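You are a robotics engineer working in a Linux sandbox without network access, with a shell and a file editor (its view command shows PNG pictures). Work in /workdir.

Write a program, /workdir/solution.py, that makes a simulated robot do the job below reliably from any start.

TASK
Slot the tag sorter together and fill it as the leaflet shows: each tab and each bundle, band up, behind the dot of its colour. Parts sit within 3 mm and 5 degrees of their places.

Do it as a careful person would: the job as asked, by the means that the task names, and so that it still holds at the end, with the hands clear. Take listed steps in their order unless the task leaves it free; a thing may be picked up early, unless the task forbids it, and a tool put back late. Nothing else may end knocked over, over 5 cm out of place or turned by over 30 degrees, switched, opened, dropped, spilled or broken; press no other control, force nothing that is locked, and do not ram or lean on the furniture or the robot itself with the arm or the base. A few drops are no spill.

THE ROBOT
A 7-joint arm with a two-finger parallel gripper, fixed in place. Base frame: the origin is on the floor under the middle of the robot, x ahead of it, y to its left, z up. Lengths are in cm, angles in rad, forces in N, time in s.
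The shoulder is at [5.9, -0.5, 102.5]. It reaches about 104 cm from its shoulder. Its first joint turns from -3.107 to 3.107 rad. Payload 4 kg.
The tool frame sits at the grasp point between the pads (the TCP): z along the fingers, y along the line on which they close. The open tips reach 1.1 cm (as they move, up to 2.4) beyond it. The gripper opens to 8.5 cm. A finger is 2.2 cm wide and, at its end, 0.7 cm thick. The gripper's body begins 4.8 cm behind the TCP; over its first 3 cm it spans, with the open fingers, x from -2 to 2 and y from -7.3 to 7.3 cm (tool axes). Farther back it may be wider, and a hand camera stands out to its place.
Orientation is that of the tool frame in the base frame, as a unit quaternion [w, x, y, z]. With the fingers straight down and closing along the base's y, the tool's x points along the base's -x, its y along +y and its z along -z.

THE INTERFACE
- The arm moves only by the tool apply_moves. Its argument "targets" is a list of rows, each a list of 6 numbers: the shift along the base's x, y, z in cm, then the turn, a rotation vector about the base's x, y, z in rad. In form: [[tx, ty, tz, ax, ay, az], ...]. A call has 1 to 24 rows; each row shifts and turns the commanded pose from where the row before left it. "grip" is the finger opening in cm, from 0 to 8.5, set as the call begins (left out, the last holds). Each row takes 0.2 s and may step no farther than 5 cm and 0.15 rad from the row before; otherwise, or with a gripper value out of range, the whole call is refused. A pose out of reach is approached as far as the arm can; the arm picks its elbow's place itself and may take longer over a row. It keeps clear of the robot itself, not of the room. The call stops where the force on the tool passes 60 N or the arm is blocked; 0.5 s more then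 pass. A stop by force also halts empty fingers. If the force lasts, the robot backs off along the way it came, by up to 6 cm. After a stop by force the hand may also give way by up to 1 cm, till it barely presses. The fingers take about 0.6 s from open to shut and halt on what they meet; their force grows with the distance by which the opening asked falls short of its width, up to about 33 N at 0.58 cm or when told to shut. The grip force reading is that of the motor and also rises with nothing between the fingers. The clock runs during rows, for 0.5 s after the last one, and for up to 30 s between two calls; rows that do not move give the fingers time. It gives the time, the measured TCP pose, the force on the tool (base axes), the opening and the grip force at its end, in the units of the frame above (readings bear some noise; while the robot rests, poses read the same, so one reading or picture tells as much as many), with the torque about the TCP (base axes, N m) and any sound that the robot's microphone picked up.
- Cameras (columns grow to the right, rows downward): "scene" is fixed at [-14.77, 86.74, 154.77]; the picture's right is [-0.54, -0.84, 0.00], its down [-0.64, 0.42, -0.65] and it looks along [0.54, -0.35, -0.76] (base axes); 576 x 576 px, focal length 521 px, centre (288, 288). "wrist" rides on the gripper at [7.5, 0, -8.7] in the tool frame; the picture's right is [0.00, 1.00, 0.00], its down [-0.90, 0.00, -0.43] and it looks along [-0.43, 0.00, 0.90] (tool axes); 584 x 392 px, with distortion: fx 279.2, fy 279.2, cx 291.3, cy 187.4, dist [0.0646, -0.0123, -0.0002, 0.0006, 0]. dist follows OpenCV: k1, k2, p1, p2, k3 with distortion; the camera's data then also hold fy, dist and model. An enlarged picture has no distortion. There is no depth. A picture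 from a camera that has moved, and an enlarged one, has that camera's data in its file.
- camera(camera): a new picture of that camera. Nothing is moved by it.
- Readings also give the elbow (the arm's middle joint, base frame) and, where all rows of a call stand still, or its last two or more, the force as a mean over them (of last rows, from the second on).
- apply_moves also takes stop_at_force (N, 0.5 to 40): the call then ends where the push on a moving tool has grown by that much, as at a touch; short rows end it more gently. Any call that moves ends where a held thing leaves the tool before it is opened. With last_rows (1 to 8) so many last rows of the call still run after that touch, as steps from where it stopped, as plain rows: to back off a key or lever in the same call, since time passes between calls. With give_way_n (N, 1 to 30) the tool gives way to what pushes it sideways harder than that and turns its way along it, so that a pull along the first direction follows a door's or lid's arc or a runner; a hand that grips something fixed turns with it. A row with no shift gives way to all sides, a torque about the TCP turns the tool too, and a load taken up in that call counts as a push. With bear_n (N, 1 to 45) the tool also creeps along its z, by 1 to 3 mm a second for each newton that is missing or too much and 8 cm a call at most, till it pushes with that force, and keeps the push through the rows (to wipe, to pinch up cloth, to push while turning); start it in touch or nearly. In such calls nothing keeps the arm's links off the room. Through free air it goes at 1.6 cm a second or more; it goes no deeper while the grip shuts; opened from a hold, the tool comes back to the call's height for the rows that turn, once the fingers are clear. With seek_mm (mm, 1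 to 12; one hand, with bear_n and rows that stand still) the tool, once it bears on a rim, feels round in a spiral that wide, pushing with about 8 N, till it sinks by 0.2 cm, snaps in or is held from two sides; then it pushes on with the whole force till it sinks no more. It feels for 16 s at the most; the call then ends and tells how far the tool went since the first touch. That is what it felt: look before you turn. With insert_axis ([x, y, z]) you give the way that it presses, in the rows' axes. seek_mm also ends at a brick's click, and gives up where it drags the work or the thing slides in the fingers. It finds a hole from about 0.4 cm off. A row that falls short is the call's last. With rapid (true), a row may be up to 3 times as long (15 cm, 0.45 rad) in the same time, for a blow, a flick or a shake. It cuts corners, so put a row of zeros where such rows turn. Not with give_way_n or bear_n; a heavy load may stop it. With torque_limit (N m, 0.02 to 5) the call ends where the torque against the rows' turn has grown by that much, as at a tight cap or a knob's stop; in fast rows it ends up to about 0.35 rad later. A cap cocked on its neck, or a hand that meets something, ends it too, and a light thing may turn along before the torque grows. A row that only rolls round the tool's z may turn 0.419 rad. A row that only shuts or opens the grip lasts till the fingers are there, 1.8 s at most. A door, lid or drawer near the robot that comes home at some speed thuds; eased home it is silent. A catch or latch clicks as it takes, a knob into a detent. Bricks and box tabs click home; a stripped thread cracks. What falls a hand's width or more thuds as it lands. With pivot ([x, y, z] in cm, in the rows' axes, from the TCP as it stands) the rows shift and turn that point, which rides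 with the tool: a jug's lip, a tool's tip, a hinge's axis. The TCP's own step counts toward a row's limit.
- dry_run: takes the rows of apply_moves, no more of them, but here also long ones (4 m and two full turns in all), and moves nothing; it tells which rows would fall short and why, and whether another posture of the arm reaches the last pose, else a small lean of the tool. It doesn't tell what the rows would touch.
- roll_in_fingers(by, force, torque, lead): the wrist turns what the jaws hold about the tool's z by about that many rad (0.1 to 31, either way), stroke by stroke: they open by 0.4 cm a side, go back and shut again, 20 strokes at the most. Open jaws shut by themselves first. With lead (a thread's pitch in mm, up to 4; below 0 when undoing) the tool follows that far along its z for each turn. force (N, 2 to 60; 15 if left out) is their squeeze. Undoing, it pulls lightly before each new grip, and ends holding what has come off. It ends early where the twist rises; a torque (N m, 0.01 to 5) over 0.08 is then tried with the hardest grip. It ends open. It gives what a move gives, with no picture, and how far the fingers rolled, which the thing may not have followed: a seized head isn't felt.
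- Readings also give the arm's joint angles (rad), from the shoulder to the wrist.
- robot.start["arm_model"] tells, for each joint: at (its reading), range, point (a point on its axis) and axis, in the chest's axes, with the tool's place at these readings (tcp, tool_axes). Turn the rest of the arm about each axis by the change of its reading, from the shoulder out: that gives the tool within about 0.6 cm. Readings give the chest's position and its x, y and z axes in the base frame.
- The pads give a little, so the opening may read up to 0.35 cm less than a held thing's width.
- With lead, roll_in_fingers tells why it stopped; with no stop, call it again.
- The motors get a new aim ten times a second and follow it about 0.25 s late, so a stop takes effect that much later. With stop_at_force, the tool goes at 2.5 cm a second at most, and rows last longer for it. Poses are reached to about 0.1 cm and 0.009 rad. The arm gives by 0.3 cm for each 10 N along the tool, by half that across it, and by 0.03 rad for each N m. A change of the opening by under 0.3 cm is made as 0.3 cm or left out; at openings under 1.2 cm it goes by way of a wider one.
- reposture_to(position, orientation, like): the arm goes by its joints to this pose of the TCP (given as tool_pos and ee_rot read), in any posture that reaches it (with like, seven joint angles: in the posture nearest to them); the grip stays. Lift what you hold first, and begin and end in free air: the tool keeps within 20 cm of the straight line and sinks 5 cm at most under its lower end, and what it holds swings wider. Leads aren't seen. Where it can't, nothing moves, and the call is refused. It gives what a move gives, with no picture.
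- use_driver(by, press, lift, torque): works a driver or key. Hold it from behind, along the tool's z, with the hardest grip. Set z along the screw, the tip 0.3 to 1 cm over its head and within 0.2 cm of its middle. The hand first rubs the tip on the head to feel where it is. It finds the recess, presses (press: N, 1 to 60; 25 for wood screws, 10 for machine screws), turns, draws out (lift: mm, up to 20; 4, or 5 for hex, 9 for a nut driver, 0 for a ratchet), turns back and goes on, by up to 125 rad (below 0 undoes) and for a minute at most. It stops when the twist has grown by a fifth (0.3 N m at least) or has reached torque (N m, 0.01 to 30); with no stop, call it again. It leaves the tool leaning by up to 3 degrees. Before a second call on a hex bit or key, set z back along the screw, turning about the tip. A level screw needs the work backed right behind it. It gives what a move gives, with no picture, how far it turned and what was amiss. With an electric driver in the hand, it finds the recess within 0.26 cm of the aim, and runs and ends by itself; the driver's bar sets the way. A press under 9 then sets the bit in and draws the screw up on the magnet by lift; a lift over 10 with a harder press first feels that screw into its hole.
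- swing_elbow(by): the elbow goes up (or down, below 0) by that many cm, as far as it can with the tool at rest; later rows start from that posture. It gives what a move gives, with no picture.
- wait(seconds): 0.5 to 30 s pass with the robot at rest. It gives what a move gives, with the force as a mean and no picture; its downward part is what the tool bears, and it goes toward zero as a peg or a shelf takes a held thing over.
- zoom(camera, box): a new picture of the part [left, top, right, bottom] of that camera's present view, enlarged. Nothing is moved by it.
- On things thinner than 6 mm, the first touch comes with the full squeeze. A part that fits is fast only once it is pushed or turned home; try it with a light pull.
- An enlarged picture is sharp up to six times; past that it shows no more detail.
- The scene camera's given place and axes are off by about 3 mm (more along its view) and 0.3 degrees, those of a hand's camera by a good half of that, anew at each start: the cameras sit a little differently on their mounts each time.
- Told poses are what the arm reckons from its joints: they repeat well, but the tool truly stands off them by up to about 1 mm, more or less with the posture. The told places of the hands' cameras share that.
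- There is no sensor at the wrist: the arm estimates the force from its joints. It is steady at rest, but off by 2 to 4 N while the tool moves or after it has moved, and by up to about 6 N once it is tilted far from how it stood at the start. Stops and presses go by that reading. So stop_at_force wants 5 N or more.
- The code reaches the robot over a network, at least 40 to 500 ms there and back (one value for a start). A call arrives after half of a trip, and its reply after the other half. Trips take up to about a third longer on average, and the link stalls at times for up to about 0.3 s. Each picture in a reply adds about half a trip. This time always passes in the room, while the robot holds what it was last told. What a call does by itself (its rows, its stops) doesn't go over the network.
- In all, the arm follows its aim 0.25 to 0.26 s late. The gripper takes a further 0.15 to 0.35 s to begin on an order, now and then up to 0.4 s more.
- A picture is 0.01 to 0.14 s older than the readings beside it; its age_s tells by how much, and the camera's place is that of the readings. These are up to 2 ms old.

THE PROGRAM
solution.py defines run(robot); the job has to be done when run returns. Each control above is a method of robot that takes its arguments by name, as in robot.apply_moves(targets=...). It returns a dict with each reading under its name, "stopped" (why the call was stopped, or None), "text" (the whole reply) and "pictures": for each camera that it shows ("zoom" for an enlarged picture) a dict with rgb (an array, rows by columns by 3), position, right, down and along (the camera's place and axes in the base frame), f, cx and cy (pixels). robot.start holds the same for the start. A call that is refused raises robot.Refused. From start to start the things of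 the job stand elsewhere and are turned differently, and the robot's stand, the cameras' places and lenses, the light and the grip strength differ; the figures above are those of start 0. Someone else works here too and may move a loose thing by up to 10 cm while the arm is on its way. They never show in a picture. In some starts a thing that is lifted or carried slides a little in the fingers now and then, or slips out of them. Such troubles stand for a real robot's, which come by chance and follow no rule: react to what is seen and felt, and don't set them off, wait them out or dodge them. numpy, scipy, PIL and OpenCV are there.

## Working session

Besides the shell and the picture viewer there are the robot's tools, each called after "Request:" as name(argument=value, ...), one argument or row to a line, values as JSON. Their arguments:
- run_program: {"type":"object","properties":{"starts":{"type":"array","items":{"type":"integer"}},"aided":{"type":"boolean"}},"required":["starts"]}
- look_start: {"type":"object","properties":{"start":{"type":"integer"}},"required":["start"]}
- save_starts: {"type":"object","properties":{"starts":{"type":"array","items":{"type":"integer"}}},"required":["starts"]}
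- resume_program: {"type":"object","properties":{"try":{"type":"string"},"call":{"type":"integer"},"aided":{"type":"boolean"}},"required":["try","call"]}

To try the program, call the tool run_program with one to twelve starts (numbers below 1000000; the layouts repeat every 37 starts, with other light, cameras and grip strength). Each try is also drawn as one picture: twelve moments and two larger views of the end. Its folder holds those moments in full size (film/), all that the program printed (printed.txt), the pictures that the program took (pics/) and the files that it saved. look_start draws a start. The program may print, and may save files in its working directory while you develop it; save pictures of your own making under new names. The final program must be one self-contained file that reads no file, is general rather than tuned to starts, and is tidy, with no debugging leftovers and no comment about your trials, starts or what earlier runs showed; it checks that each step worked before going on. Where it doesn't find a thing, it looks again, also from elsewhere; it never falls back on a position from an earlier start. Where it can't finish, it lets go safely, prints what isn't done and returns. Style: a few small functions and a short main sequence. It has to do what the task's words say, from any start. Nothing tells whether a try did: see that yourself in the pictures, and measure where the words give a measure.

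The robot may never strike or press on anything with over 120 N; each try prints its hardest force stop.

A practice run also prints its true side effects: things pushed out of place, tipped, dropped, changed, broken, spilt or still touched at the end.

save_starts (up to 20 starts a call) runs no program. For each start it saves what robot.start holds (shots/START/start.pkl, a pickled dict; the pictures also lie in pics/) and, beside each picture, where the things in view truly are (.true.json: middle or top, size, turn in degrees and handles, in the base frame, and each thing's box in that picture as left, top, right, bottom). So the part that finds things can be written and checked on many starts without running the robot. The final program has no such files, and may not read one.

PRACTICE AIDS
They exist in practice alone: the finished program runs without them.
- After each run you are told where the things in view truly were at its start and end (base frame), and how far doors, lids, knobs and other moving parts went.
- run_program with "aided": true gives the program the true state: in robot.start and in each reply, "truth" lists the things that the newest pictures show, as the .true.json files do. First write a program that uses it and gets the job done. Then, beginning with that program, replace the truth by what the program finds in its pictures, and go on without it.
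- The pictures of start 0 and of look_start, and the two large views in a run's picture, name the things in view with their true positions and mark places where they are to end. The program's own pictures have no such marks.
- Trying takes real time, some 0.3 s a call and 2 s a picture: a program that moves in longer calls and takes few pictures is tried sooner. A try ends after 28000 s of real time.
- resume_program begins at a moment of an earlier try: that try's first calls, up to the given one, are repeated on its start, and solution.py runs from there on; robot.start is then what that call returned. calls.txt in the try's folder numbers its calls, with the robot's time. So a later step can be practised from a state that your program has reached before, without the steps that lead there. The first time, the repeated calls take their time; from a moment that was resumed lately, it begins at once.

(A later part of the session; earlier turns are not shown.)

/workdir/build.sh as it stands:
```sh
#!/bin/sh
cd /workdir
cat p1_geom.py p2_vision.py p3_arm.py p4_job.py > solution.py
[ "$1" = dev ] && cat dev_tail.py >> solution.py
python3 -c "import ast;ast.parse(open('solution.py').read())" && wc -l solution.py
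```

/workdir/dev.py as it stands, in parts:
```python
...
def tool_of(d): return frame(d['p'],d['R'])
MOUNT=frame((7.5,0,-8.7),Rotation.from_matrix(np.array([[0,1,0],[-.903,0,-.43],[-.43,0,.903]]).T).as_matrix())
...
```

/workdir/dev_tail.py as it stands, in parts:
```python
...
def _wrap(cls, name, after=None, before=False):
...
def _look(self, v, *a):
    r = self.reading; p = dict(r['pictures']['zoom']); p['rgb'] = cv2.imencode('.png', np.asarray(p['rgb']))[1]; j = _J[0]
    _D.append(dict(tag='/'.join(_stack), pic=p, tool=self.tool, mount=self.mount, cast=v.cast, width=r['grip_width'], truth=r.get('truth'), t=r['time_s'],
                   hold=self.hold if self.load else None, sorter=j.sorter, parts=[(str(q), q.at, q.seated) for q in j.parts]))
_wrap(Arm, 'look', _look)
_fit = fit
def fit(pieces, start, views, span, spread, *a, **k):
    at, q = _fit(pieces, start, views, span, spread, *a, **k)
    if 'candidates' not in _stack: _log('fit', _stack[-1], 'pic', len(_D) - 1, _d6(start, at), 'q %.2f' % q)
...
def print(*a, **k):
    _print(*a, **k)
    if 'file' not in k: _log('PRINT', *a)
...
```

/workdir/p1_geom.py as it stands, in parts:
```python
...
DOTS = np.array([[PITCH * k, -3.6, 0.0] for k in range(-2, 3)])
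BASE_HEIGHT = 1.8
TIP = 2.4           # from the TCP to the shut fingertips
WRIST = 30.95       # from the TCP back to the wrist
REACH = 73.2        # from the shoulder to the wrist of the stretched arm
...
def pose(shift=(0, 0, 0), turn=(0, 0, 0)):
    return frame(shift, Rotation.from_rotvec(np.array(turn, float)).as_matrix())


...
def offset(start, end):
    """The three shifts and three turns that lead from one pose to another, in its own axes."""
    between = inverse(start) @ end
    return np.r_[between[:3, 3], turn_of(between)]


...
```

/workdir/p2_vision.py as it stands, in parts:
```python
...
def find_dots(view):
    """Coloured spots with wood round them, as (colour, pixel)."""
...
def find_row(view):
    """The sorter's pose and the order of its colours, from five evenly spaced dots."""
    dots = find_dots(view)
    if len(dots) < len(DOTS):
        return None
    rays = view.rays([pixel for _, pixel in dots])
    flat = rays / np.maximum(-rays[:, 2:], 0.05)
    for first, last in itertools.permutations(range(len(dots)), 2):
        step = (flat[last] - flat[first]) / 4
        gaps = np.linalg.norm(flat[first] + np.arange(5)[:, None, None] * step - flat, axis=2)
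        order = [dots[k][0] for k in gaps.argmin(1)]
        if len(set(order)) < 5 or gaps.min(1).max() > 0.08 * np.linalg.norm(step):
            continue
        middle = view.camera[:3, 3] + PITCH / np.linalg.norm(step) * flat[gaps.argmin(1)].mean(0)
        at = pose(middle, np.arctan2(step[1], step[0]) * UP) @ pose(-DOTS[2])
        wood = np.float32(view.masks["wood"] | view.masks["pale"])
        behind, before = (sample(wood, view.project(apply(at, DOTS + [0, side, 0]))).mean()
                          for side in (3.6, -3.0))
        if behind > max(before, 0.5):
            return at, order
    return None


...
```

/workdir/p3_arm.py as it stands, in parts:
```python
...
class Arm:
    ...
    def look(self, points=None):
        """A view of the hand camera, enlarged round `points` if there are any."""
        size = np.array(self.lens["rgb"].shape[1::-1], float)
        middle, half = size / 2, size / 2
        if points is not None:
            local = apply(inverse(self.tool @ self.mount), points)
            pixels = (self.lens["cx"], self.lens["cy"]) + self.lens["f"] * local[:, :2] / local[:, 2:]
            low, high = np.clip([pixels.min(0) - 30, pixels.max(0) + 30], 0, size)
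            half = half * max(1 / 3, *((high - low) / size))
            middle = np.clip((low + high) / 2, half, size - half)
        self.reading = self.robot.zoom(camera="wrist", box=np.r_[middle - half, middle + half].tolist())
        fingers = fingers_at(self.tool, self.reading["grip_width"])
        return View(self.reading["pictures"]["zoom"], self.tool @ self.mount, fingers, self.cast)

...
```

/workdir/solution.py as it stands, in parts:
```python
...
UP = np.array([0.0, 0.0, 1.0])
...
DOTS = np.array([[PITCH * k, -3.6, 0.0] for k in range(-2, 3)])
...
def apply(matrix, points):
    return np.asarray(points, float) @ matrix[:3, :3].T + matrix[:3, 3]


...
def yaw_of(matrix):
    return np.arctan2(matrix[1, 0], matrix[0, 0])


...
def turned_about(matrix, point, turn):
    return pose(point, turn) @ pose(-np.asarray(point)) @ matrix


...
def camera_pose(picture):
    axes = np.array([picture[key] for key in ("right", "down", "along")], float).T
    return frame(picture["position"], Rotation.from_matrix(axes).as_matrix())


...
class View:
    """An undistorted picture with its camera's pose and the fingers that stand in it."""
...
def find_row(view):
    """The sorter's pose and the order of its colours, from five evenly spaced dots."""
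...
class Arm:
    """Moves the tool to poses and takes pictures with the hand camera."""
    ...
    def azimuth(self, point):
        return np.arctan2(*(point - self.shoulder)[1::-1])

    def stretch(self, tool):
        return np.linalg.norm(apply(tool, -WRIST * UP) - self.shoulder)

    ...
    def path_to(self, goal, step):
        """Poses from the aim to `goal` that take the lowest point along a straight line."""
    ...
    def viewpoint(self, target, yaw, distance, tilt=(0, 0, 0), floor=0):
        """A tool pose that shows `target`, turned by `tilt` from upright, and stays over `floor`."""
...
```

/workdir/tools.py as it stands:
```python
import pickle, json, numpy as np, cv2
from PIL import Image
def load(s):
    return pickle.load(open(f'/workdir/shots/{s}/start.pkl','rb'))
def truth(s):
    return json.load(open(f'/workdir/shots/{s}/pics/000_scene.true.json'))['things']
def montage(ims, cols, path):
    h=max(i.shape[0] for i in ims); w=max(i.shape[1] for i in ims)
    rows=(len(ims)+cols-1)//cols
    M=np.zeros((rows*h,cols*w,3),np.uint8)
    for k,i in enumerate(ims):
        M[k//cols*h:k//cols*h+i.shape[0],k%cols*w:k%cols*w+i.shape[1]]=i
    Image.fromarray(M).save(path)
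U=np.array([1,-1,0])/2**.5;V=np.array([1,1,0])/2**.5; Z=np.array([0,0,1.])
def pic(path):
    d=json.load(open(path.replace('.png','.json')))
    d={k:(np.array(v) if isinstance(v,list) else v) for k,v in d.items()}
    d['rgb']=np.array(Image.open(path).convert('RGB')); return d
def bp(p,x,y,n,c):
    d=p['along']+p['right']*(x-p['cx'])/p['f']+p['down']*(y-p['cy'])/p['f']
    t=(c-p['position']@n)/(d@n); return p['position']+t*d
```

```bash
cd /workdir; ./build.sh dev; nproc; free -g
```

```text
1066 solution.py
2
               total        used        free      shared  buff/cache   available
Mem:               3           0           3           0           0           3
Swap:              0           0           0
```

Request:
run_program(
  starts=[0,9],
  aided=true,
)

```text
start 0: the program ran to its end; ended at 6 s after 3 calls; force stops 0; side effects: none; picture: runs/012_start0/film.png
truly, at the start (base frame, cm): long wall middle [47.0, 52.0, 77.1], turned -45.0 degrees; long wall middle [49.8, 54.8, 77.1], turned -45.0 degrees; divider middle [17.1, 57.1, 77.4], turned -45.0 degrees; divider middle [10.9, 63.3, 77.4], turned -45.0 degrees; divider middle [20.2, 60.2, 77.4], turned -45.0 degrees; divider middle [14.1, 66.4, 77.4], turned -45.0 degrees; divider middle [23.3, 63.4, 77.4], turned -45.0 degrees; divider middle [17.2, 69.5, 77.4], turned -45.0 degrees; blue size tab middle [39.2, 35.0, 76.6], turned -45.0 degrees; blue tag bundle middle [62.5, 19.7, 79.1], turned -45.0 degrees; yellow size tab middle [24.7, 47.3, 76.2], turned -9.0 degrees; yellow tag bundle middle [66.5, 23.6, 79.1], turned -45.0 degrees; red size tab middle [43.8, 30.4, 76.6], turned -45.0 degrees; red tag bundle middle [58.5, 15.7, 79.1], turned -45.0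 degrees; green size tab middle [30.0, 44.2, 76.6], turned -45.0 degrees; green tag bundle middle [56.4, 25.7, 79.1], turned -45.0 degrees
truly, at the end (base frame, cm): long wall middle [47.0, 52.0, 77.1], turned -45.0 degrees; long wall middle [49.8, 54.8, 77.1], turned -45.0 degrees; divider middle [17.1, 57.1, 77.4], turned -45.0 degrees; divider middle [10.9, 63.3, 77.4], turned -45.0 degrees; divider middle [20.2, 60.2, 77.4], turned -45.0 degrees; divider middle [14.1, 66.4, 77.4], turned -45.0 degrees; divider middle [23.3, 63.4, 77.4], turned -45.0 degrees; divider middle [17.2, 69.5, 77.4], turned -45.0 degrees; blue size tab middle [39.2, 35.0, 76.6], turned -45.0 degrees; blue tag bundle middle [62.5, 19.7, 79.1], turned -45.0 degrees; yellow size tab middle [24.7, 47.3, 76.2], turned -9.0 degrees; yellow tag bundle middle [66.5, 23.6, 79.1], turned -45.0 degrees; red size tab middle [43.8, 30.4, 76.6], turned -45.0 degrees; red tag bundle middle [58.5, 15.7, 79.1], turned -45.0 degrees; green size tab middle [30.0, 44.2, 76.6], turned -45.0 degrees; green tag bundle middle [56.4, 25.7, 79.1], turned -45.0 degrees
Stopped: out of reach
Not in place: anything

start 9: the program ran to its end; ended at 6 s after 3 calls; force stops 0; side effects: none; picture: runs/012_start9/film.png
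truly, at the start (base frame, cm): long wall middle [47.0, 59.1, 77.1], turned -45.0 degrees; long wall middle [49.8, 61.9, 77.1], turned -45.0 degrees; divider middle [17.1, 64.2, 77.4], turned -45.0 degrees; divider middle [10.9, 70.4, 77.4], turned -45.0 degrees; divider middle [20.2, 67.3, 77.4], turned -45.0 degrees; divider middle [14.1, 73.5, 77.4], turned -45.0 degrees; divider middle [23.3, 70.4, 77.4], turned -45.0 degrees; divider middle [17.2, 76.6, 77.4], turned -45.0 degrees; blue size tab middle [39.2, 42.1, 76.6], turned -45.0 degrees; blue tag bundle middle [62.5, 26.7, 79.1], turned -45.0 degrees; yellow size tab middle [25.4, 55.9, 76.6], turned -45.0 degrees; yellow tag bundle middle [66.5, 30.7, 79.1], turned -45.0 degrees; red size tab middle [43.8, 37.5, 76.6], turned -45.0 degrees; red tag bundle middle [58.5, 22.8, 79.1], turned -45.0 degrees; green size tab middle [30.0, 51.3, 76.6], turned -45.0 degrees; green tag bundle middle [56.4, 32.8, 79.1], turned -45.0 degrees
truly, at the end (base frame, cm): long wall middle [47.0, 59.1, 77.1], turned -45.0 degrees; long wall middle [49.8, 61.9, 77.1], turned -45.0 degrees; divider middle [17.1, 64.2, 77.4], turned -45.0 degrees; divider middle [10.9, 70.4, 77.4], turned -45.0 degrees; divider middle [20.2, 67.3, 77.4], turned -45.0 degrees; divider middle [14.1, 73.5, 77.4], turned -45.0 degrees; divider middle [23.3, 70.4, 77.4], turned -45.0 degrees; divider middle [17.2, 76.6, 77.4], turned -45.0 degrees; blue size tab middle [39.2, 42.1, 76.6], turned -45.0 degrees; blue tag bundle middle [62.5, 26.7, 79.1], turned -45.0 degrees; yellow size tab middle [25.4, 55.9, 76.6], turned -45.0 degrees; yellow tag bundle middle [66.5, 30.7, 79.1], turned -45.0 degrees; red size tab middle [43.8, 37.5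, 76.6], turned -45.0 degrees; red tag bundle middle [58.5, 22.8, 79.1], turned -45.0 degrees; green size tab middle [30.0, 51.3, 76.6], turned -45.0 degrees; green tag bundle middle [56.4, 32.8, 79.1], turned -45.0 degrees
Stopped: out of reach
Not in place: anything
```

```bash
cd /workdir; cat runs/012_start0/log.txt | head; cat runs/012_start0/calls.txt | cut -c1-300; python3 -c "
import pickle
s=pickle.load(open('shots/0/start.pkl','rb'))
print(s['arm_model']['point'], s['chest position'], s['chest axes'], s['tool_pos'], s['ee_rot'])
"
```

```text
   5.8   FIND_SORTER
   5.8  PRINT Stopped: out of reach
   5.8  PRINT Not in place: anything
   5.8  cpu 0 s, 0 pictures
1 2.8 s apply_moves
2 5.8 s apply_moves
3 6.0 s camera
[[6.0, 0.0, -12.84], [5.87, -0.52, 0.0], [13.29, -2.96, 19.55], [20.52, -4.25, 39.27], [35.32, 8.24, 31.53], [43.0, 14.33, 27.51], [43.0, 14.36, 10.76]] [-0.0, 0.0, 102.5] [[1.0, 0.0002, 0.0], [-0.0002, 1.0, 0.0], [0.0, 0.0, 1.0]] [43.03, 14.37, 99.03] [0.001, 0.0, 1.0, 0.0]
```

```bash
cd /workdir; cat > tmp/d1.py <<'E'
import pickle, numpy as np
exec(open('solution.py').read().split('# ======================= DEV')[0])
np.set_printoptions(precision=2, suppress=True)
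class R: start=pickle.load(open('shots/0/start.pkl','rb'))
arm=Arm(R)
p=R.start['pictures']['scene']
at,order=find_row(View(p,camera_pose(p)))
print(at,order)
t=apply(at,DOTS[2]); print(t, arm.azimuth(t))
v=arm.viewpoint(t,arm.azimuth(t),34,0.25*at[:3,0],91); print(v, arm.stretch(v))
for _ in range(2):
    arm.aim=turned_about(arm.aim, arm.aim[:3, 3], -2.471 / 2 * UP); print(arm.aim)
print(len(arm.path_to(v,3.3)))
E
python3 tmp/d1.py
```

```text
[[  0.49   0.87   0.   192.55]
 [ -0.87   0.49   0.    33.2 ]
 [  0.     0.     1.   -59.5 ]
 [  0.     0.     0.     1.  ]] ['blue', 'yellow', 'red', 'green', 'purple']
[189.42  31.43 -59.5 ] 0.17232060909572883Traceback (most recent call last):
  File "/workdir/tmp/d1.py", line 10, in <module>
    v=arm.viewpoint(t,arm.azimuth(t),34,0.25*at[:3,0],91); print(v, arm.stretch(v))
  File "<string>", line 606, in viewpoint
  File "<string>", line 528, in leaned
Trouble: out of reach
```

```bash
cd /workdir; cat > tmp/d1.py <<'E'
import pickle, numpy as np
exec(open('solution.py').read().split('# ======================= DEV')[0])
np.set_printoptions(precision=2, suppress=True)
for s in range(40):
    st=pickle.load(open(f'shots/{s}/start.pkl','rb'))
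    p=st['pictures']['scene']
    r=find_row(View(p,camera_pose(p)))
    print(s, None if r is None else (r[0][:3,3], round(np.degrees(yaw_of(r[0])))), end=' | ')
E
python3 tmp/d1.py
```

```text
0 (array([192.55,  33.2 , -59.5 ]), -61) | 1 (array([232.79,  90.93, -39.7 ]), -53) | 2 (array([30.37, 42.88, 76.58]), -45) | 3 (array([198.53,  82.75, -55.56]), -35) | 4 (array([44.89, 49.7 , 76.44]), -45) | 5 (array([220.55,  45.09, -32.72]), -53) | 6 (array([41.54, 46.25, 75.73]), -45) | 7 (array([208.63, 111.7 , -62.7 ]), -39) | 8 (array([219.17,  95.1 , -68.  ]), -56) | 9 (array([225.99, 127.73, -50.58]), -42) | 10 (array([218.84,  75.51, -34.71]), -50) | 11 (array([208.27,  89.9 , -53.24]), -54) | 12 (array([ 233.14,   74.47, -118.36]), -42) | 13 (array([ 92.74, 226.67, -63.51]), -43) | 14 (array([37.54, 42.62, 76.74]), -45) | 15 (array([41.35, 32.02, 76.2 ]), -45) | 16 (array([41.37, 46.18, 75.86]), -45) | 17 (array([238.85,  57.03, -33.34]), -47) | 18 (array([277.08, 116.73, -81.53]), -44) | 19 (array([190.33,  89.29, -85.78]), -50) | 20 (array([34.14, 53.4 , 77.03]), -45) | 21 (array([217.14, 101.33, -69.32]), -43) | 22 (array([210.44,  92.28, -54.81]), -50) | 23 (array([34.2 , 53.44, 76.28]), -45) | 24 (array([109.76, 279.91, -26.32]), -55) | 25 (array([34.91, 39.41, 76.29]), -45) | 26 (array([40.83, 53.29, 77.16]), -45) | 27 (array([44.56, 43.13, 76.09]), -45) | 28 (array([287.6 ,  63.81, -82.3 ]), -55) | 29 (array([184.07,  69.51, -78.83]), -57) | 30 (array([41.38, 38.91, 75.6 ]), -45) | 31 (array([169.6 ,  69.27, -83.51]), -46) | 32 (array([38.16, 42.8 , 76.42]), -45) | 33 (array([ 71.33, 249.88, -68.75]), -44) | 34 (array([34.37, 46.45, 75.75]), -45) | 35 (array([44.39, 49.96, 77.12]), -45) | 36 (array([45.04, 42.95, 76.59]), -45) | 37 (array([111.36, 241.58, -41.25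]), -60) | 38 (array([44.21, 49.42, 75.9 ]), -44) | 39 (array([31.17, 43.09, 76.01]), -45) | 
```

View /workdir/start0/pics/000_scene.png

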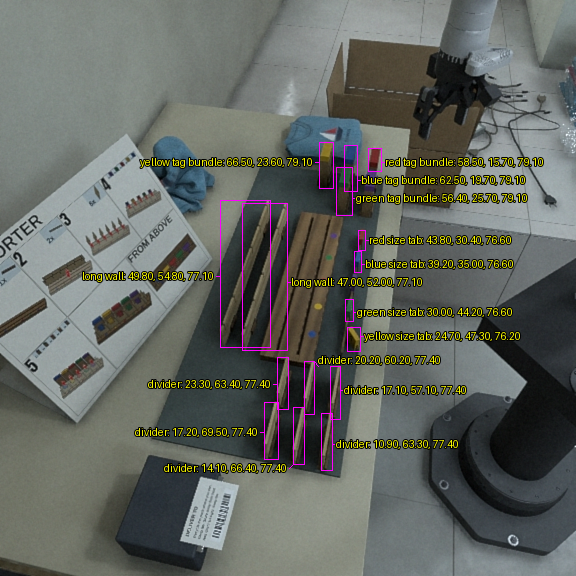

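```bash
cd /workdir; python3 - <<'E'
s=open('p2_vision.py').read()
s=s.replace('''    """The sorter's pose and the order of its colours, from five evenly spaced dots."""
    dots = find_dots(view)
''','''    """The sorter's pose and the order of its colours, from five evenly spaced dots.

    The leaflet's printed dots are too small: they seem to lie far below the table.
    """
    dots, rows = find_dots(view), []
''')
s=s.replace('''        if behind > max(before, 0.5):
            return at, order
    return None
''','''        if behind > max(before, 0.5) and at[2, 3] > LOWEST_TABLE:
            rows.append((at, order))
    return max(rows, key=lambda row: row[0][2, 3], default=None)
''')
open('p2_vision.py','w').write(s)
s=open('p1_geom.py').read()
s=s.replace('''BASE_HEIGHT = 1.8
''','''BASE_HEIGHT = 1.8
LOWEST_TABLE = 55
''')
open('p1_geom.py','w').write(s)
E
./build.sh dev; python3 tmp/d1.py
```

```text
1070 solution.py
0 (array([41.24, 46.02, 76.39]), -45) | 1 (array([44.65, 50.18, 77.46]), -45) | 2 (array([30.37, 42.88, 76.58]), -45) | 3 (array([34.4 , 46.6 , 76.57]), -45) | 4 (array([44.89, 49.7 , 76.44]), -45) | 5 (array([44.99, 35.43, 75.96]), -45) | 6 (array([41.54, 46.25, 75.73]), -45) | 7 (array([41.73, 40.12, 76.76]), -45) | 8 (array([48.96, 46.34, 75.6 ]), -45) | 9 (array([41.36, 53.56, 75.75]), -45) | 10 None | 11 (array([38.35, 50.81, 76.71]), -45) | 12 None | 13 (array([34.16, 46.42, 76.21]), -45) | 14 (array([37.54, 42.62, 76.74]), -45) | 15 (array([41.35, 32.02, 76.2 ]), -45) | 16 (array([41.37, 46.18, 75.86]), -45) | 17 (array([41.3 , 39.34, 76.25]), -45) | 18 (array([41.5 , 53.87, 75.95]), -45) | 19 (array([44.8 , 35.87, 76.34]), -45) | 20 (array([34.14, 53.4 , 77.03]), -45) | 21 (array([41.25, 38.63, 76.74]), -45) | 22 (array([37.88, 49.52, 76.53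]), -45) | 23 (array([34.2 , 53.44, 76.28]), -45) | 24 (array([48.56, 45.49, 77.15]), -46) | 25 (array([34.91, 39.41, 76.29]), -45) | 26 (array([40.83, 53.29, 77.16]), -45) | 27 (array([44.56, 43.13, 76.09]), -45) | 28 (array([45.09, 35.1 , 76.78]), -45) | 29 (array([41.45, 45.99, 76.44]), -45) | 30 (array([41.38, 38.91, 75.6 ]), -45) | 31 (array([37.98, 42.54, 76.14]), -45) | 32 (array([38.16, 42.8 , 76.42]), -45) | 33 (array([41.68, 39.67, 76.41]), -45) | 34 (array([34.37, 46.45, 75.75]), -45) | 35 (array([44.39, 49.96, 77.12]), -45) | 36 (array([45.04, 42.95, 76.59]), -45) | 37 (array([41.19, 46.48, 76.52]), -45) | 38 (array([44.21, 49.42, 75.9 ]), -44) | 39 (array([31.17, 43.09, 76.01]), -45) | 
```

Request:
run_program(
  starts=[0],
  aided=true,
)

```text
start 0: the program crashed; ended at 9 s after 5 calls; force stops 0; side effects: none; picture: runs/013_start0/film.png
truly, at the start (base frame, cm): long wall middle [47.0, 52.0, 77.1], turned -45.0 degrees; long wall middle [49.8, 54.8, 77.1], turned -45.0 degrees; divider middle [17.1, 57.1, 77.4], turned -45.0 degrees; divider middle [10.9, 63.3, 77.4], turned -45.0 degrees; divider middle [20.2, 60.2, 77.4], turned -45.0 degrees; divider middle [14.1, 66.4, 77.4], turned -45.0 degrees; divider middle [23.3, 63.4, 77.4], turned -45.0 degrees; divider middle [17.2, 69.5, 77.4], turned -45.0 degrees; blue size tab middle [39.2, 35.0, 76.6], turned -45.0 degrees; blue tag bundle middle [62.5, 19.7, 79.1], turned -45.0 degrees; yellow size tab middle [24.7, 47.3, 76.2], turned -9.0 degrees; yellow tag bundle middle [66.5, 23.6, 79.1], turned -45.0 degrees; red size tab middle [43.8, 30.4, 76.6], turned -45.0 degrees; red tag bundle middle [58.5, 15.7, 79.1], turned -45.0 degrees; green size tab middle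 [30.0, 44.2, 76.6], turned -45.0 degrees; green tag bundle middle [56.4, 25.7, 79.1], turned -45.0 degrees
truly, at the end (base frame, cm): long wall middle [47.0, 52.0, 77.1], turned -45.0 degrees; long wall middle [49.8, 54.8, 77.1], turned -45.0 degrees; divider middle [17.1, 57.1, 77.4], turned -45.0 degrees; divider middle [10.9, 63.3, 77.4], turned -45.0 degrees; divider middle [20.2, 60.2, 77.4], turned -45.0 degrees; divider middle [14.1, 66.4, 77.4], turned -45.0 degrees; divider middle [23.3, 63.4, 77.4], turned -45.0 degrees; divider middle [17.2, 69.5, 77.4], turned -45.0 degrees; blue size tab middle [39.2, 35.0, 76.6], turned -45.0 degrees; blue tag bundle middle [62.5, 19.7, 79.1], turned -45.0 degrees; yellow size tab middle [24.7, 47.3, 76.2], turned -9.0 degrees; yellow tag bundle middle [66.5, 23.6, 79.1], turned -45.0 degrees; red size tab middle [43.8, 30.4, 76.6], turned -45.0 degrees; red tag bundle middle [58.5, 15.7, 79.1], turned -45.0 degrees; green size tab middle [30.0, 44.2, 76.6], turned -45.0 degrees; green tag bundle middle [56.4, 25.7, 79.1], turned -45.0 degrees
Traceback (most recent call last):
  File "solution.py", line 1067, in run
    try: _run(robot)
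         ~~~~^^^^^^^
  File "solution.py", line 990, in run
    job.prepare()
    ~~~~~~~~~~~^^
  File "solution.py", line 1018, in g
    try: r = f(self, *a, **k)
             ~^^^^^^^^^^^^^^^
  File "solution.py", line 703, in prepare
    views = [self.find_sorter()]
             ~~~~~~~~~~~~~~~~^^
  File "solution.py", line 1018, in g
    try: r = f(self, *a, **k)
             ~^^^^^^^^^^^^^^^
  File "solution.py", line 686, in find_sorter
    for view in self.lookouts():
                ~~~~~~~~~~~~~^^
  File "solution.py", line 676, in lookouts
    yield arm.look()
          ~~~~~~~~^^
  File "solution.py", line 1018, in g
    try: r = f(self, *a, **k)
             ~^^^^^^^^^^^^^^^
  File "solution.py", line 602, in look
    fingers = fingers_at(self.tool, self.reading["grip_width"])
                         ^^^^^^^^^
  File "solution.py", line 510, in tool
    axes = Rotation.from_quat(np.roll(self.reading["ee_rot"], -1)).as_matrix()
                                      ~~~~~~~~~~~~^^^^^^^^^^
KeyError: 'ee_rot'

During handling of the above exception, another exception occurred:

Traceback (most recent call last):
  File "solution.py", line 1068, in run
    except Exception: _log(traceback.format_exc()); raise
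                      ~~~~^^^^^^^^^^^^^^^^^^^^^^^^
  File "solution.py", line 1009, in _log
    print('%6.1f' % _J[0].arm.reading['time_s'] if _J[0] else '', ' ' * len(_stack), *a, file=_LOG, flush=True)
                    ~~~~~~~~~~~~~~~~~^^^^^^^^^^
KeyError: 'time_s'

During handling of the above exception, another exception occurred:

Traceback (most recent call last):
  File "solution.py", line 1070, in run
    _log('cpu %.0f s, %d pictures' % (_t.process_time() - t, len(_D))); pickle.dump(_D, open('data.pkl', 'wb'))
    ~~~~^^^^^^^^^^^^^^^^^^^^^^^^^^^^^^^^^^^^^^^^^^^^^^^^^^^^^^^^^^^^^^
  File "solution.py", line 1009, in _log
    print('%6.1f' % _J[0].arm.reading['time_s'] if _J[0] else '', ' ' * len(_stack), *a, file=_LOG, flush=True)
                    ~~~~~~~~~~~~~~~~~^^^^^^^^^^
KeyError: 'time_s'
```

```bash
cd /workdir; cat > tmp/d2.py <<'E'
exec(open('dev.py').read())
for run in ('010_start2','011_start9'):
    D=pickle.load(open(f'runs/{run}/data.pkl','rb'))
    T=[tool_of(d) for d in D]; C=[camera_pose(d['pic']) for d in D]
    def res(x):
        return np.array([offset(pose(x[:3],x[3:6])@t@MOUNT@pose(x[6:9],x[9:12]),c)*[1,1,1,20,20,20] for t,c in zip(T,C)])
    r=least_squares(lambda x:res(x).ravel(),np.zeros(12),loss='soft_l1',f_scale=.02)
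    e=res(r.x); print(run,len(D),r.x[:3],np.degrees(r.x[3:6]),r.x[6:9],np.degrees(r.x[9:]))
    print(np.round(e.std(0),3), np.round(np.abs(e).max(0),3))
    print(D[0]['pic'].keys())
E
python3 tmp/d2.py
```

```text
010_start2 98 [-0.01 -0.1   0.19] [ 0.01  0.06 -0.01] [ 0.    0.01 -0.01] [ 0.01 -0.03  0.03]
[0.03 0.04 0.03 0.03 0.04 0.03] [0.14 0.11 0.09 0.11 0.17 0.08]
dict_keys(['position', 'right', 'down', 'along', 'f', 'cx', 'cy', 'age_s', 'rgb'])
011_start9 84 [ 0.23 -0.05  0.2 ] [-0.02 -0.03  0.  ] [-0.01 -0.01  0.01] [-0.05  0.    0.07]
[0.03 0.03 0.04 0.03 0.02 0.02] [0.09 0.14 0.12 0.14 0.07 0.06]
dict_keys(['position', 'right', 'down', 'along', 'f', 'cx', 'cy', 'age_s', 'rgb'])
```

```bash
cd /workdir; python3 - <<'E'
s=open('p3_arm.py').read()
s=s.replace('''        size = np.array(self.lens["rgb"].shape[1::-1], float)
        middle, half''','''        self.reading = self.robot.wait(seconds=0.5)
        size = np.array(self.lens["rgb"].shape[1::-1], float)
        middle, half''')
s=s.replace('''        self.reading = self.robot.zoom(camera="wrist", box=np.r_[middle - half, middle + half].tolist())
''','''        reply = self.robot.zoom(camera="wrist", box=np.r_[middle - half, middle + half].tolist())
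        self.reply = reply
''')
s=s.replace('''View(self.reading["pictures"]["zoom"]''','''View(reply["pictures"]["zoom"]''')
open('p3_arm.py','w').write(s)
s=open('dev_tail.py').read()
s=s.replace("p = dict(r['pictures']['zoom'])","p = dict(self.reply['pictures']['zoom'])").replace("truth=r.get('truth')","truth=self.reply.get('truth'), before=_B[0]")
s=s.replace("_wrap(Arm, 'look', _look)","""_wrap(Arm, 'look', _look)
_B = [None]; _look0 = Arm.look
def _l(self, *a): _B[0] = self.tool; return _look0(self, *a)
Arm.look = _l""")
open('dev_tail.py','w').write(s)
E
./build.sh dev
```

```text
1075 solution.py
```

Request:
run_program(
  starts=[0],
  aided=true,
)

```text
start 0: the program ran to its end; ended at 785 s after 535 calls; force stops 0; side effects: none; picture: runs/014_start0/film.png
truly, at the start (base frame, cm): long wall middle [47.0, 52.0, 77.1], turned -45.0 degrees; long wall middle [49.8, 54.8, 77.1], turned -45.0 degrees; divider middle [17.1, 57.1, 77.4], turned -45.0 degrees; divider middle [10.9, 63.3, 77.4], turned -45.0 degrees; divider middle [20.2, 60.2, 77.4], turned -45.0 degrees; divider middle [14.1, 66.4, 77.4], turned -45.0 degrees; divider middle [23.3, 63.4, 77.4], turned -45.0 degrees; divider middle [17.2, 69.5, 77.4], turned -45.0 degrees; blue size tab middle [39.2, 35.0, 76.6], turned -45.0 degrees; blue tag bundle middle [62.5, 19.7, 79.1], turned -45.0 degrees; yellow size tab middle [24.7, 47.3, 76.2], turned -9.0 degrees; yellow tag bundle middle [66.5, 23.6, 79.1], turned -45.0 degrees; red size tab middle [43.8, 30.4, 76.6], turned -45.0 degrees; red tag bundle middle [58.5, 15.7, 79.1], turned -45.0 degrees; green size tab middle [30.0, 44.2, 76.6], turned -45.0 degrees; green tag bundle middle [56.4, 25.7,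 79.1], turned -45.0 degrees
truly, at the end (base frame, cm): long wall middle [40.0, 45.0, 78.1], turned -45.0 degrees; long wall middle [42.8, 47.7, 78.1], turned -45.0 degrees; divider middle [29.7, 58.1, 79.2], turned -135.0 degrees; divider middle [39.1, 48.7, 79.2], turned -135.0 degrees; divider middle [34.4, 53.4, 79.2], turned -135.0 degrees; divider middle [48.4, 39.4, 79.2], turned -135.0 degrees; divider middle [43.7, 44.1, 79.2], turned -135.0 degrees; divider middle [53.1, 34.7, 79.2], turned -135.0 degrees; blue size tab middle [30.7, 54.4, 80.8], turned -45.0 degrees; blue tag bundle middle [32.0, 55.7, 80.9], turned -45.0 degrees; yellow size tab middle [35.4, 49.7, 80.8], turned -45.0 degrees; yellow tag bundle middle [36.7, 51.1, 80.9], turned -45.0 degrees; red size tab middle [40.1, 45.0, 80.8], turned -45.0 degrees; red tag bundle middle [41.3, 46.4, 80.9], turned -45.0 degrees; green size tab middle [44.7, 40.4, 80.8], turned -45.0 degrees; green tag bundle middle [46.0, 41.7, 80.9], turned -45.0 degrees
The sorter is built and filled.
```

```bash
cd /workdir; cut -c1-170 runs/014_start0/log.txt | head -70; tail -25 runs/014_start0/log.txt | cut -c1-150; du -sh runs/014_start0 runs/014_start0/*; df -h . | tail -1
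```

```text
   5.8   FIND_SORTER
  33.0   SURVEY_VIEWS
  63.5   found wal(0.0,8.0,3.2) wal(0.0,12.0,3.2) div(-24.8,-9.5,3.8) div(-24.8,-5.1,3.8) div(-33.5,-9.5,3.8) div(-24.8,-0.7,3.8) div(-33.5,-5.1,3.8) div(-33.5,-0.7,3.8) 
  63.5  mount [ 0.05 -0.07 -0.31 -0.04  0.02  0.13] sorter [41.38 46.3  76.4 ] -44.98 ['blue', 'yellow', 'red', 'green', 'purple'] cast [-0.   -0.03]
  63.5  INSTALL wall
  76.7    fit measure pic 15 [ 0.   -0.03 -0.07 -0.39  0.18  0.01] q 0.98
  76.7    fit measure pic 15 [-0.01  0.   -0.   -0.58  0.01  0.01] q 0.97
  85.1   took w 0.4 pitch 0 roll -0.3 truth long wall [ 0.05 -0.    0.1 ] 0
  91.6     fit see_hold pic 16 [ 0.01  0.02  0.52 -0.01 -0.   -0.01] q 0.92
  91.6    hold truth long wall [ 0.03 -0.07  0.07] 0
  91.6     fit track pic 16 [-0.    0.01 -0.   -0.   -0.   -0.14] q 0.90
  95.2    trim [ 0.01  0.06  0.01  0.38  0.17 -0.08]
  97.5     rows ['push_home', 'feel'] stopped in row 6: the force on the tool   left [ 0.04 -0.02  0.76] F [0.5, -0.4, 0.3] w 0.4
  97.5   push True [-0.05 -0.03 -0.04  0.33 -0.06  0.08] truth long wall [ 0.02 -0.05  0.04] 0
 104.1     fit track pic 17 [-0.01 -0.04 -0.   -0.    0.    0.25] q 0.99
 104.1     fit confirm pic 17 [-0.02 -0.02 -0.   -0.04 -0.05 -0.09] q 0.97
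 104.1  INSTALL wall
 110.9    fit measure pic 19 [ 0.03 -0.02  0.01 -0.18 -0.01 -0.01] q 0.89
 110.9    fit measure pic 19 [ 0.    0.   -0.   -0.22  0.02  0.  ] q 0.91
 119.5   took w 0.4 pitch 0 roll 0.0 truth long wall [-0.03  0.02 -0.  ] 0
 126.3     fit see_hold pic 20 [-0.01  0.03  0.47 -0.01 -0.03 -0.04] q 1.00
 126.3    hold truth long wall [ 0.03 -0.05  0.05] 0
 126.3     fit track pic 20 [ 0.02  0.02 -0.   -0.   -0.   -0.06] q 1.00
 128.1    trim [ 0.03 -0.02  0.04 -0.09  0.2   0.13]
 130.1     rows ['push_home', 'feel'] stopped in row 6: the force on the tool   left [-0.02  0.    1.02] F [0.7, -0.2, -0.4] w 0.4
 130.1   push True [ 0.02  0.    0.22 -0.17  0.01 -0.13] truth long wall [ 0.04 -0.02  0.08] 1
 137.0     fit track pic 21 [ 0.    0.02 -0.   -0.    0.   -0.05] q 0.98
 137.0     fit confirm pic 21 [ 0.01  0.03 -0.   -0.16 -0.02  0.02] q 0.96
 137.0  INSTALL divider
 144.1    fit measure pic 23 [-0.05  0.   -0.01  0.25  0.02 -0.23] q 0.96
 144.1    fit measure pic 23 [-0.    0.    0.01  0.29  0.01  0.14] q 0.88
 152.5   took w 0.4 pitch -0 roll -0.1 truth divider [ 0.05  0.04 -0.01] 0
 159.3     fit see_hold pic 24 [ 0.01  0.01  0.44  0.01 -0.02 -0.08] q 0.98
 159.3    hold truth divider [-0.03  0.07  0.12] 0
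 159.3     fit track pic 24 [ 0.01  0.   -0.    0.   -0.   -0.09] q 0.85
 161.1    trim [-0.02  0.01  0.07 -0.16 -0.16  0.24]
 165.1     rows ['push_home', 'feel'] None  left [-0.02  0.    0.73] F [0.4, -1.6, 9.5] w 0.4
 165.1   push True [ 0.02  0.   -0.07 -0.05  0.12 -0.24] truth divider [-0.05  0.05  0.08] 0
 168.1     rows ['let_go', 'move'] None  left [ 0.01 -0.02 -0.65] F [1.5, -0.3, -0.7] w 1.99
 172.0     fit track pic 25 [ 0.02  0.01  0.   -0.   -0.    0.02] q 0.96
 172.0     fit confirm pic 25 [-0.    0.01  0.    0.1   0.    0.02] q 1.00
 172.0  INSTALL divider
 180.2    fit measure pic 27 [-0.04  0.01  0.01 -0.14  0.01 -0.01] q 0.98
 180.2    fit measure pic 27 [ 0.   -0.   -0.   -0.08  0.03 -0.01] q 0.97
 188.3   took w 0.4 pitch 0 roll 0.1 truth divider [ 0.01 -0.    0.01] 0
 195.9     fit see_hold pic 28 [ 0.01  0.02  0.46 -0.03 -0.   -0.08] q 0.92
 195.9    hold truth divider [-0.03 -0.02  0.01] 0
 195.9     fit track pic 28 [-0.03 -0.    0.    0.    0.    0.03] q 0.87
 197.7    trim [ 0.03 -0.02  0.   -0.14 -0.12  0.03]
 202.0     rows ['push_home', 'feel'] stopped in row 16: the force on the tool  left [-0.01  0.04  0.77] F [0.5, -0.2, 0.1] w 0.4
 202.0   push True [ 0.01  0.04 -0.03 -0.14  0.12 -0.03] truth divider [-0.02 -0.04  0.03] 0
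 208.6     fit track pic 29 [ 0.02 -0.02  0.   -0.   -0.   -0.01] q 0.94
 208.6     fit confirm pic 29 [-0.    0.01  0.   -0.09  0.   -0.01] q 0.86
 208.6  INSTALL divider
 217.0    fit measure pic 31 [ 0.   -0.02 -0.07  0.15  0.04 -0.26] q 1.00
 217.0    fit measure pic 31 [ 0.   -0.   -0.01 -0.14  0.17 -0.11] q 1.00
 225.4   took w 0.4 pitch -0 roll 0.1 truth divider [0.06 0.03 0.11] 0
 233.2     fit see_hold pic 32 [-0.01  0.02  0.54 -0.02 -0.01 -0.11] q 0.94
 233.2    hold truth divider [-0.02 -0.01  0.02] 0
 233.2     fit track pic 32 [-0.01  0.01 -0.    0.   -0.   -0.14] q 0.86
 235.1    trim [ 0.02  0.04  0.05 -0.02  0.1  -0.1 ]
 239.4     rows ['push_home', 'feel'] stopped in row 16: the force on the tool  left [-0.04 -0.04  0.76] F [0.9, 0.1, 0.6] w 0.4
 239.4   push True [ 0.04 -0.04 -0.04 -0.02 -0.1   0.1 ] truth divider [0.01 0.06 0.04] 0
 245.9     fit track pic 33 [-0.01  0.01 -0.   -0.    0.    0.15] q 0.95
 245.9     fit confirm pic 33 [ 0.02 -0.03 -0.    0.08 -0.02  0.19] q 1.00
 245.9  INSTALL divider
 254.1    fit measure pic 35 [-0.01 -0.03 -0.06 -0.29  0.11 -0.11] q 1.00
 254.1    fit measure pic 35 [ 0.    0.    0.   -0.18  0.02  0.06] q 1.00
 262.1   took w 0.4 pitch -0 roll 0.0 truth divider [0.07 0.02 0.06] 0
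 269.7     fit see_hold pic 36 [-0.01  0.01  0.52  0.01  0.01 -0.07] q 0.93
 757.5     rows ['let_go', 'move'] None  left [ 0.02 -0.01 -0.7 ] F [1.9, -0.8, -1.9] w 3.4
 761.9     fit track pic 91 [-0.02 -0.02 -0.   -0.    0.    0.13] q 0.93
 761.9     fit confirm pic 91 [ 0.05 -0.07  0.   -0.12 -0.   -0.15] q 0.91
 761.9  INSPECT_ALL
 782.5    fit track pic 97 [-0.    0.02 -0.    0.    0.   -0.1 ] q 0.94
 782.5    fit confirm pic 97 [ 0.02 -0.   -0.    0.24 -0.01 -0.05] q 0.93
 782.5    fit confirm pic 97 [-0.01  0.01 -0.   -0.23 -0.05  0.  ] q 0.91
 782.5    fit confirm pic 97 [ 0.02  0.01 -0.    0.08  0.06 -0.07] q 0.97
 782.5    fit confirm pic 97 [ 0.06  0.01 -0.01  0.15 -0.01  0.13] q 0.97
 782.5    fit confirm pic 97 [ 0.05  0.   -0.01  0.03 -0.04 -0.05] q 0.97
 782.5    fit confirm pic 97 [ 0.03  0.01 -0.    0.03 -0.05  0.02] q 0.98
 782.5    fit confirm pic 97 [-0.01  0.01 -0.   -0.05  0.02 -0.08] q 0.97
 782.5    fit confirm pic 97 [-0.    0.   -0.   -0.15  0.07  0.02] q 0.97
 782.5    fit confirm pic 97 [-0.01 -0.02 -0.   -0.05 -0.01 -0.49] q 0.99
 782.5    fit confirm pic 97 [-0.06  0.01 -0.01 -0.11 -0.01 -0.02] q 0.95
 782.5    fit confirm pic 97 [-0.04  0.01 -0.01 -0.14  0.   -0.01] q 0.96
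 782.5    fit confirm pic 97 [-0.    0.01 -0.01 -0.07  0.04  0.83] q 0.96
 782.5    fit confirm pic 97 [-0.01  0.03 -0.   -0.16 -0.01  0.27] q 0.96
 782.5    fit confirm pic 97 [-0.01  0.04  0.01 -0.99 -0.14  0.05] q 0.97
 782.5    fit confirm pic 97 [ 0.02 -0.04 -0.01 -0.51 -0.1   0.06] q 0.95
 782.5    fit confirm pic 97 [ 0.04  0.04  0.01 -0.84 -0.02 -0.13] q 0.96
 782.5    fit confirm pic 97 [ 0.03  0.05  0.   -0.21  0.07 -0.14] q 0.95
 782.5    fit confirm pic 97 [ 0.02 -0.02  0.01 -0.49  0.11 -0.06] q 0.98
 785.2  PRINT The sorter is built and filled.
 785.2  cpu 27 s, 98 pictures
56M	runs/014_start0
/dev/vda        252G  2.0G   80G   3% /
```

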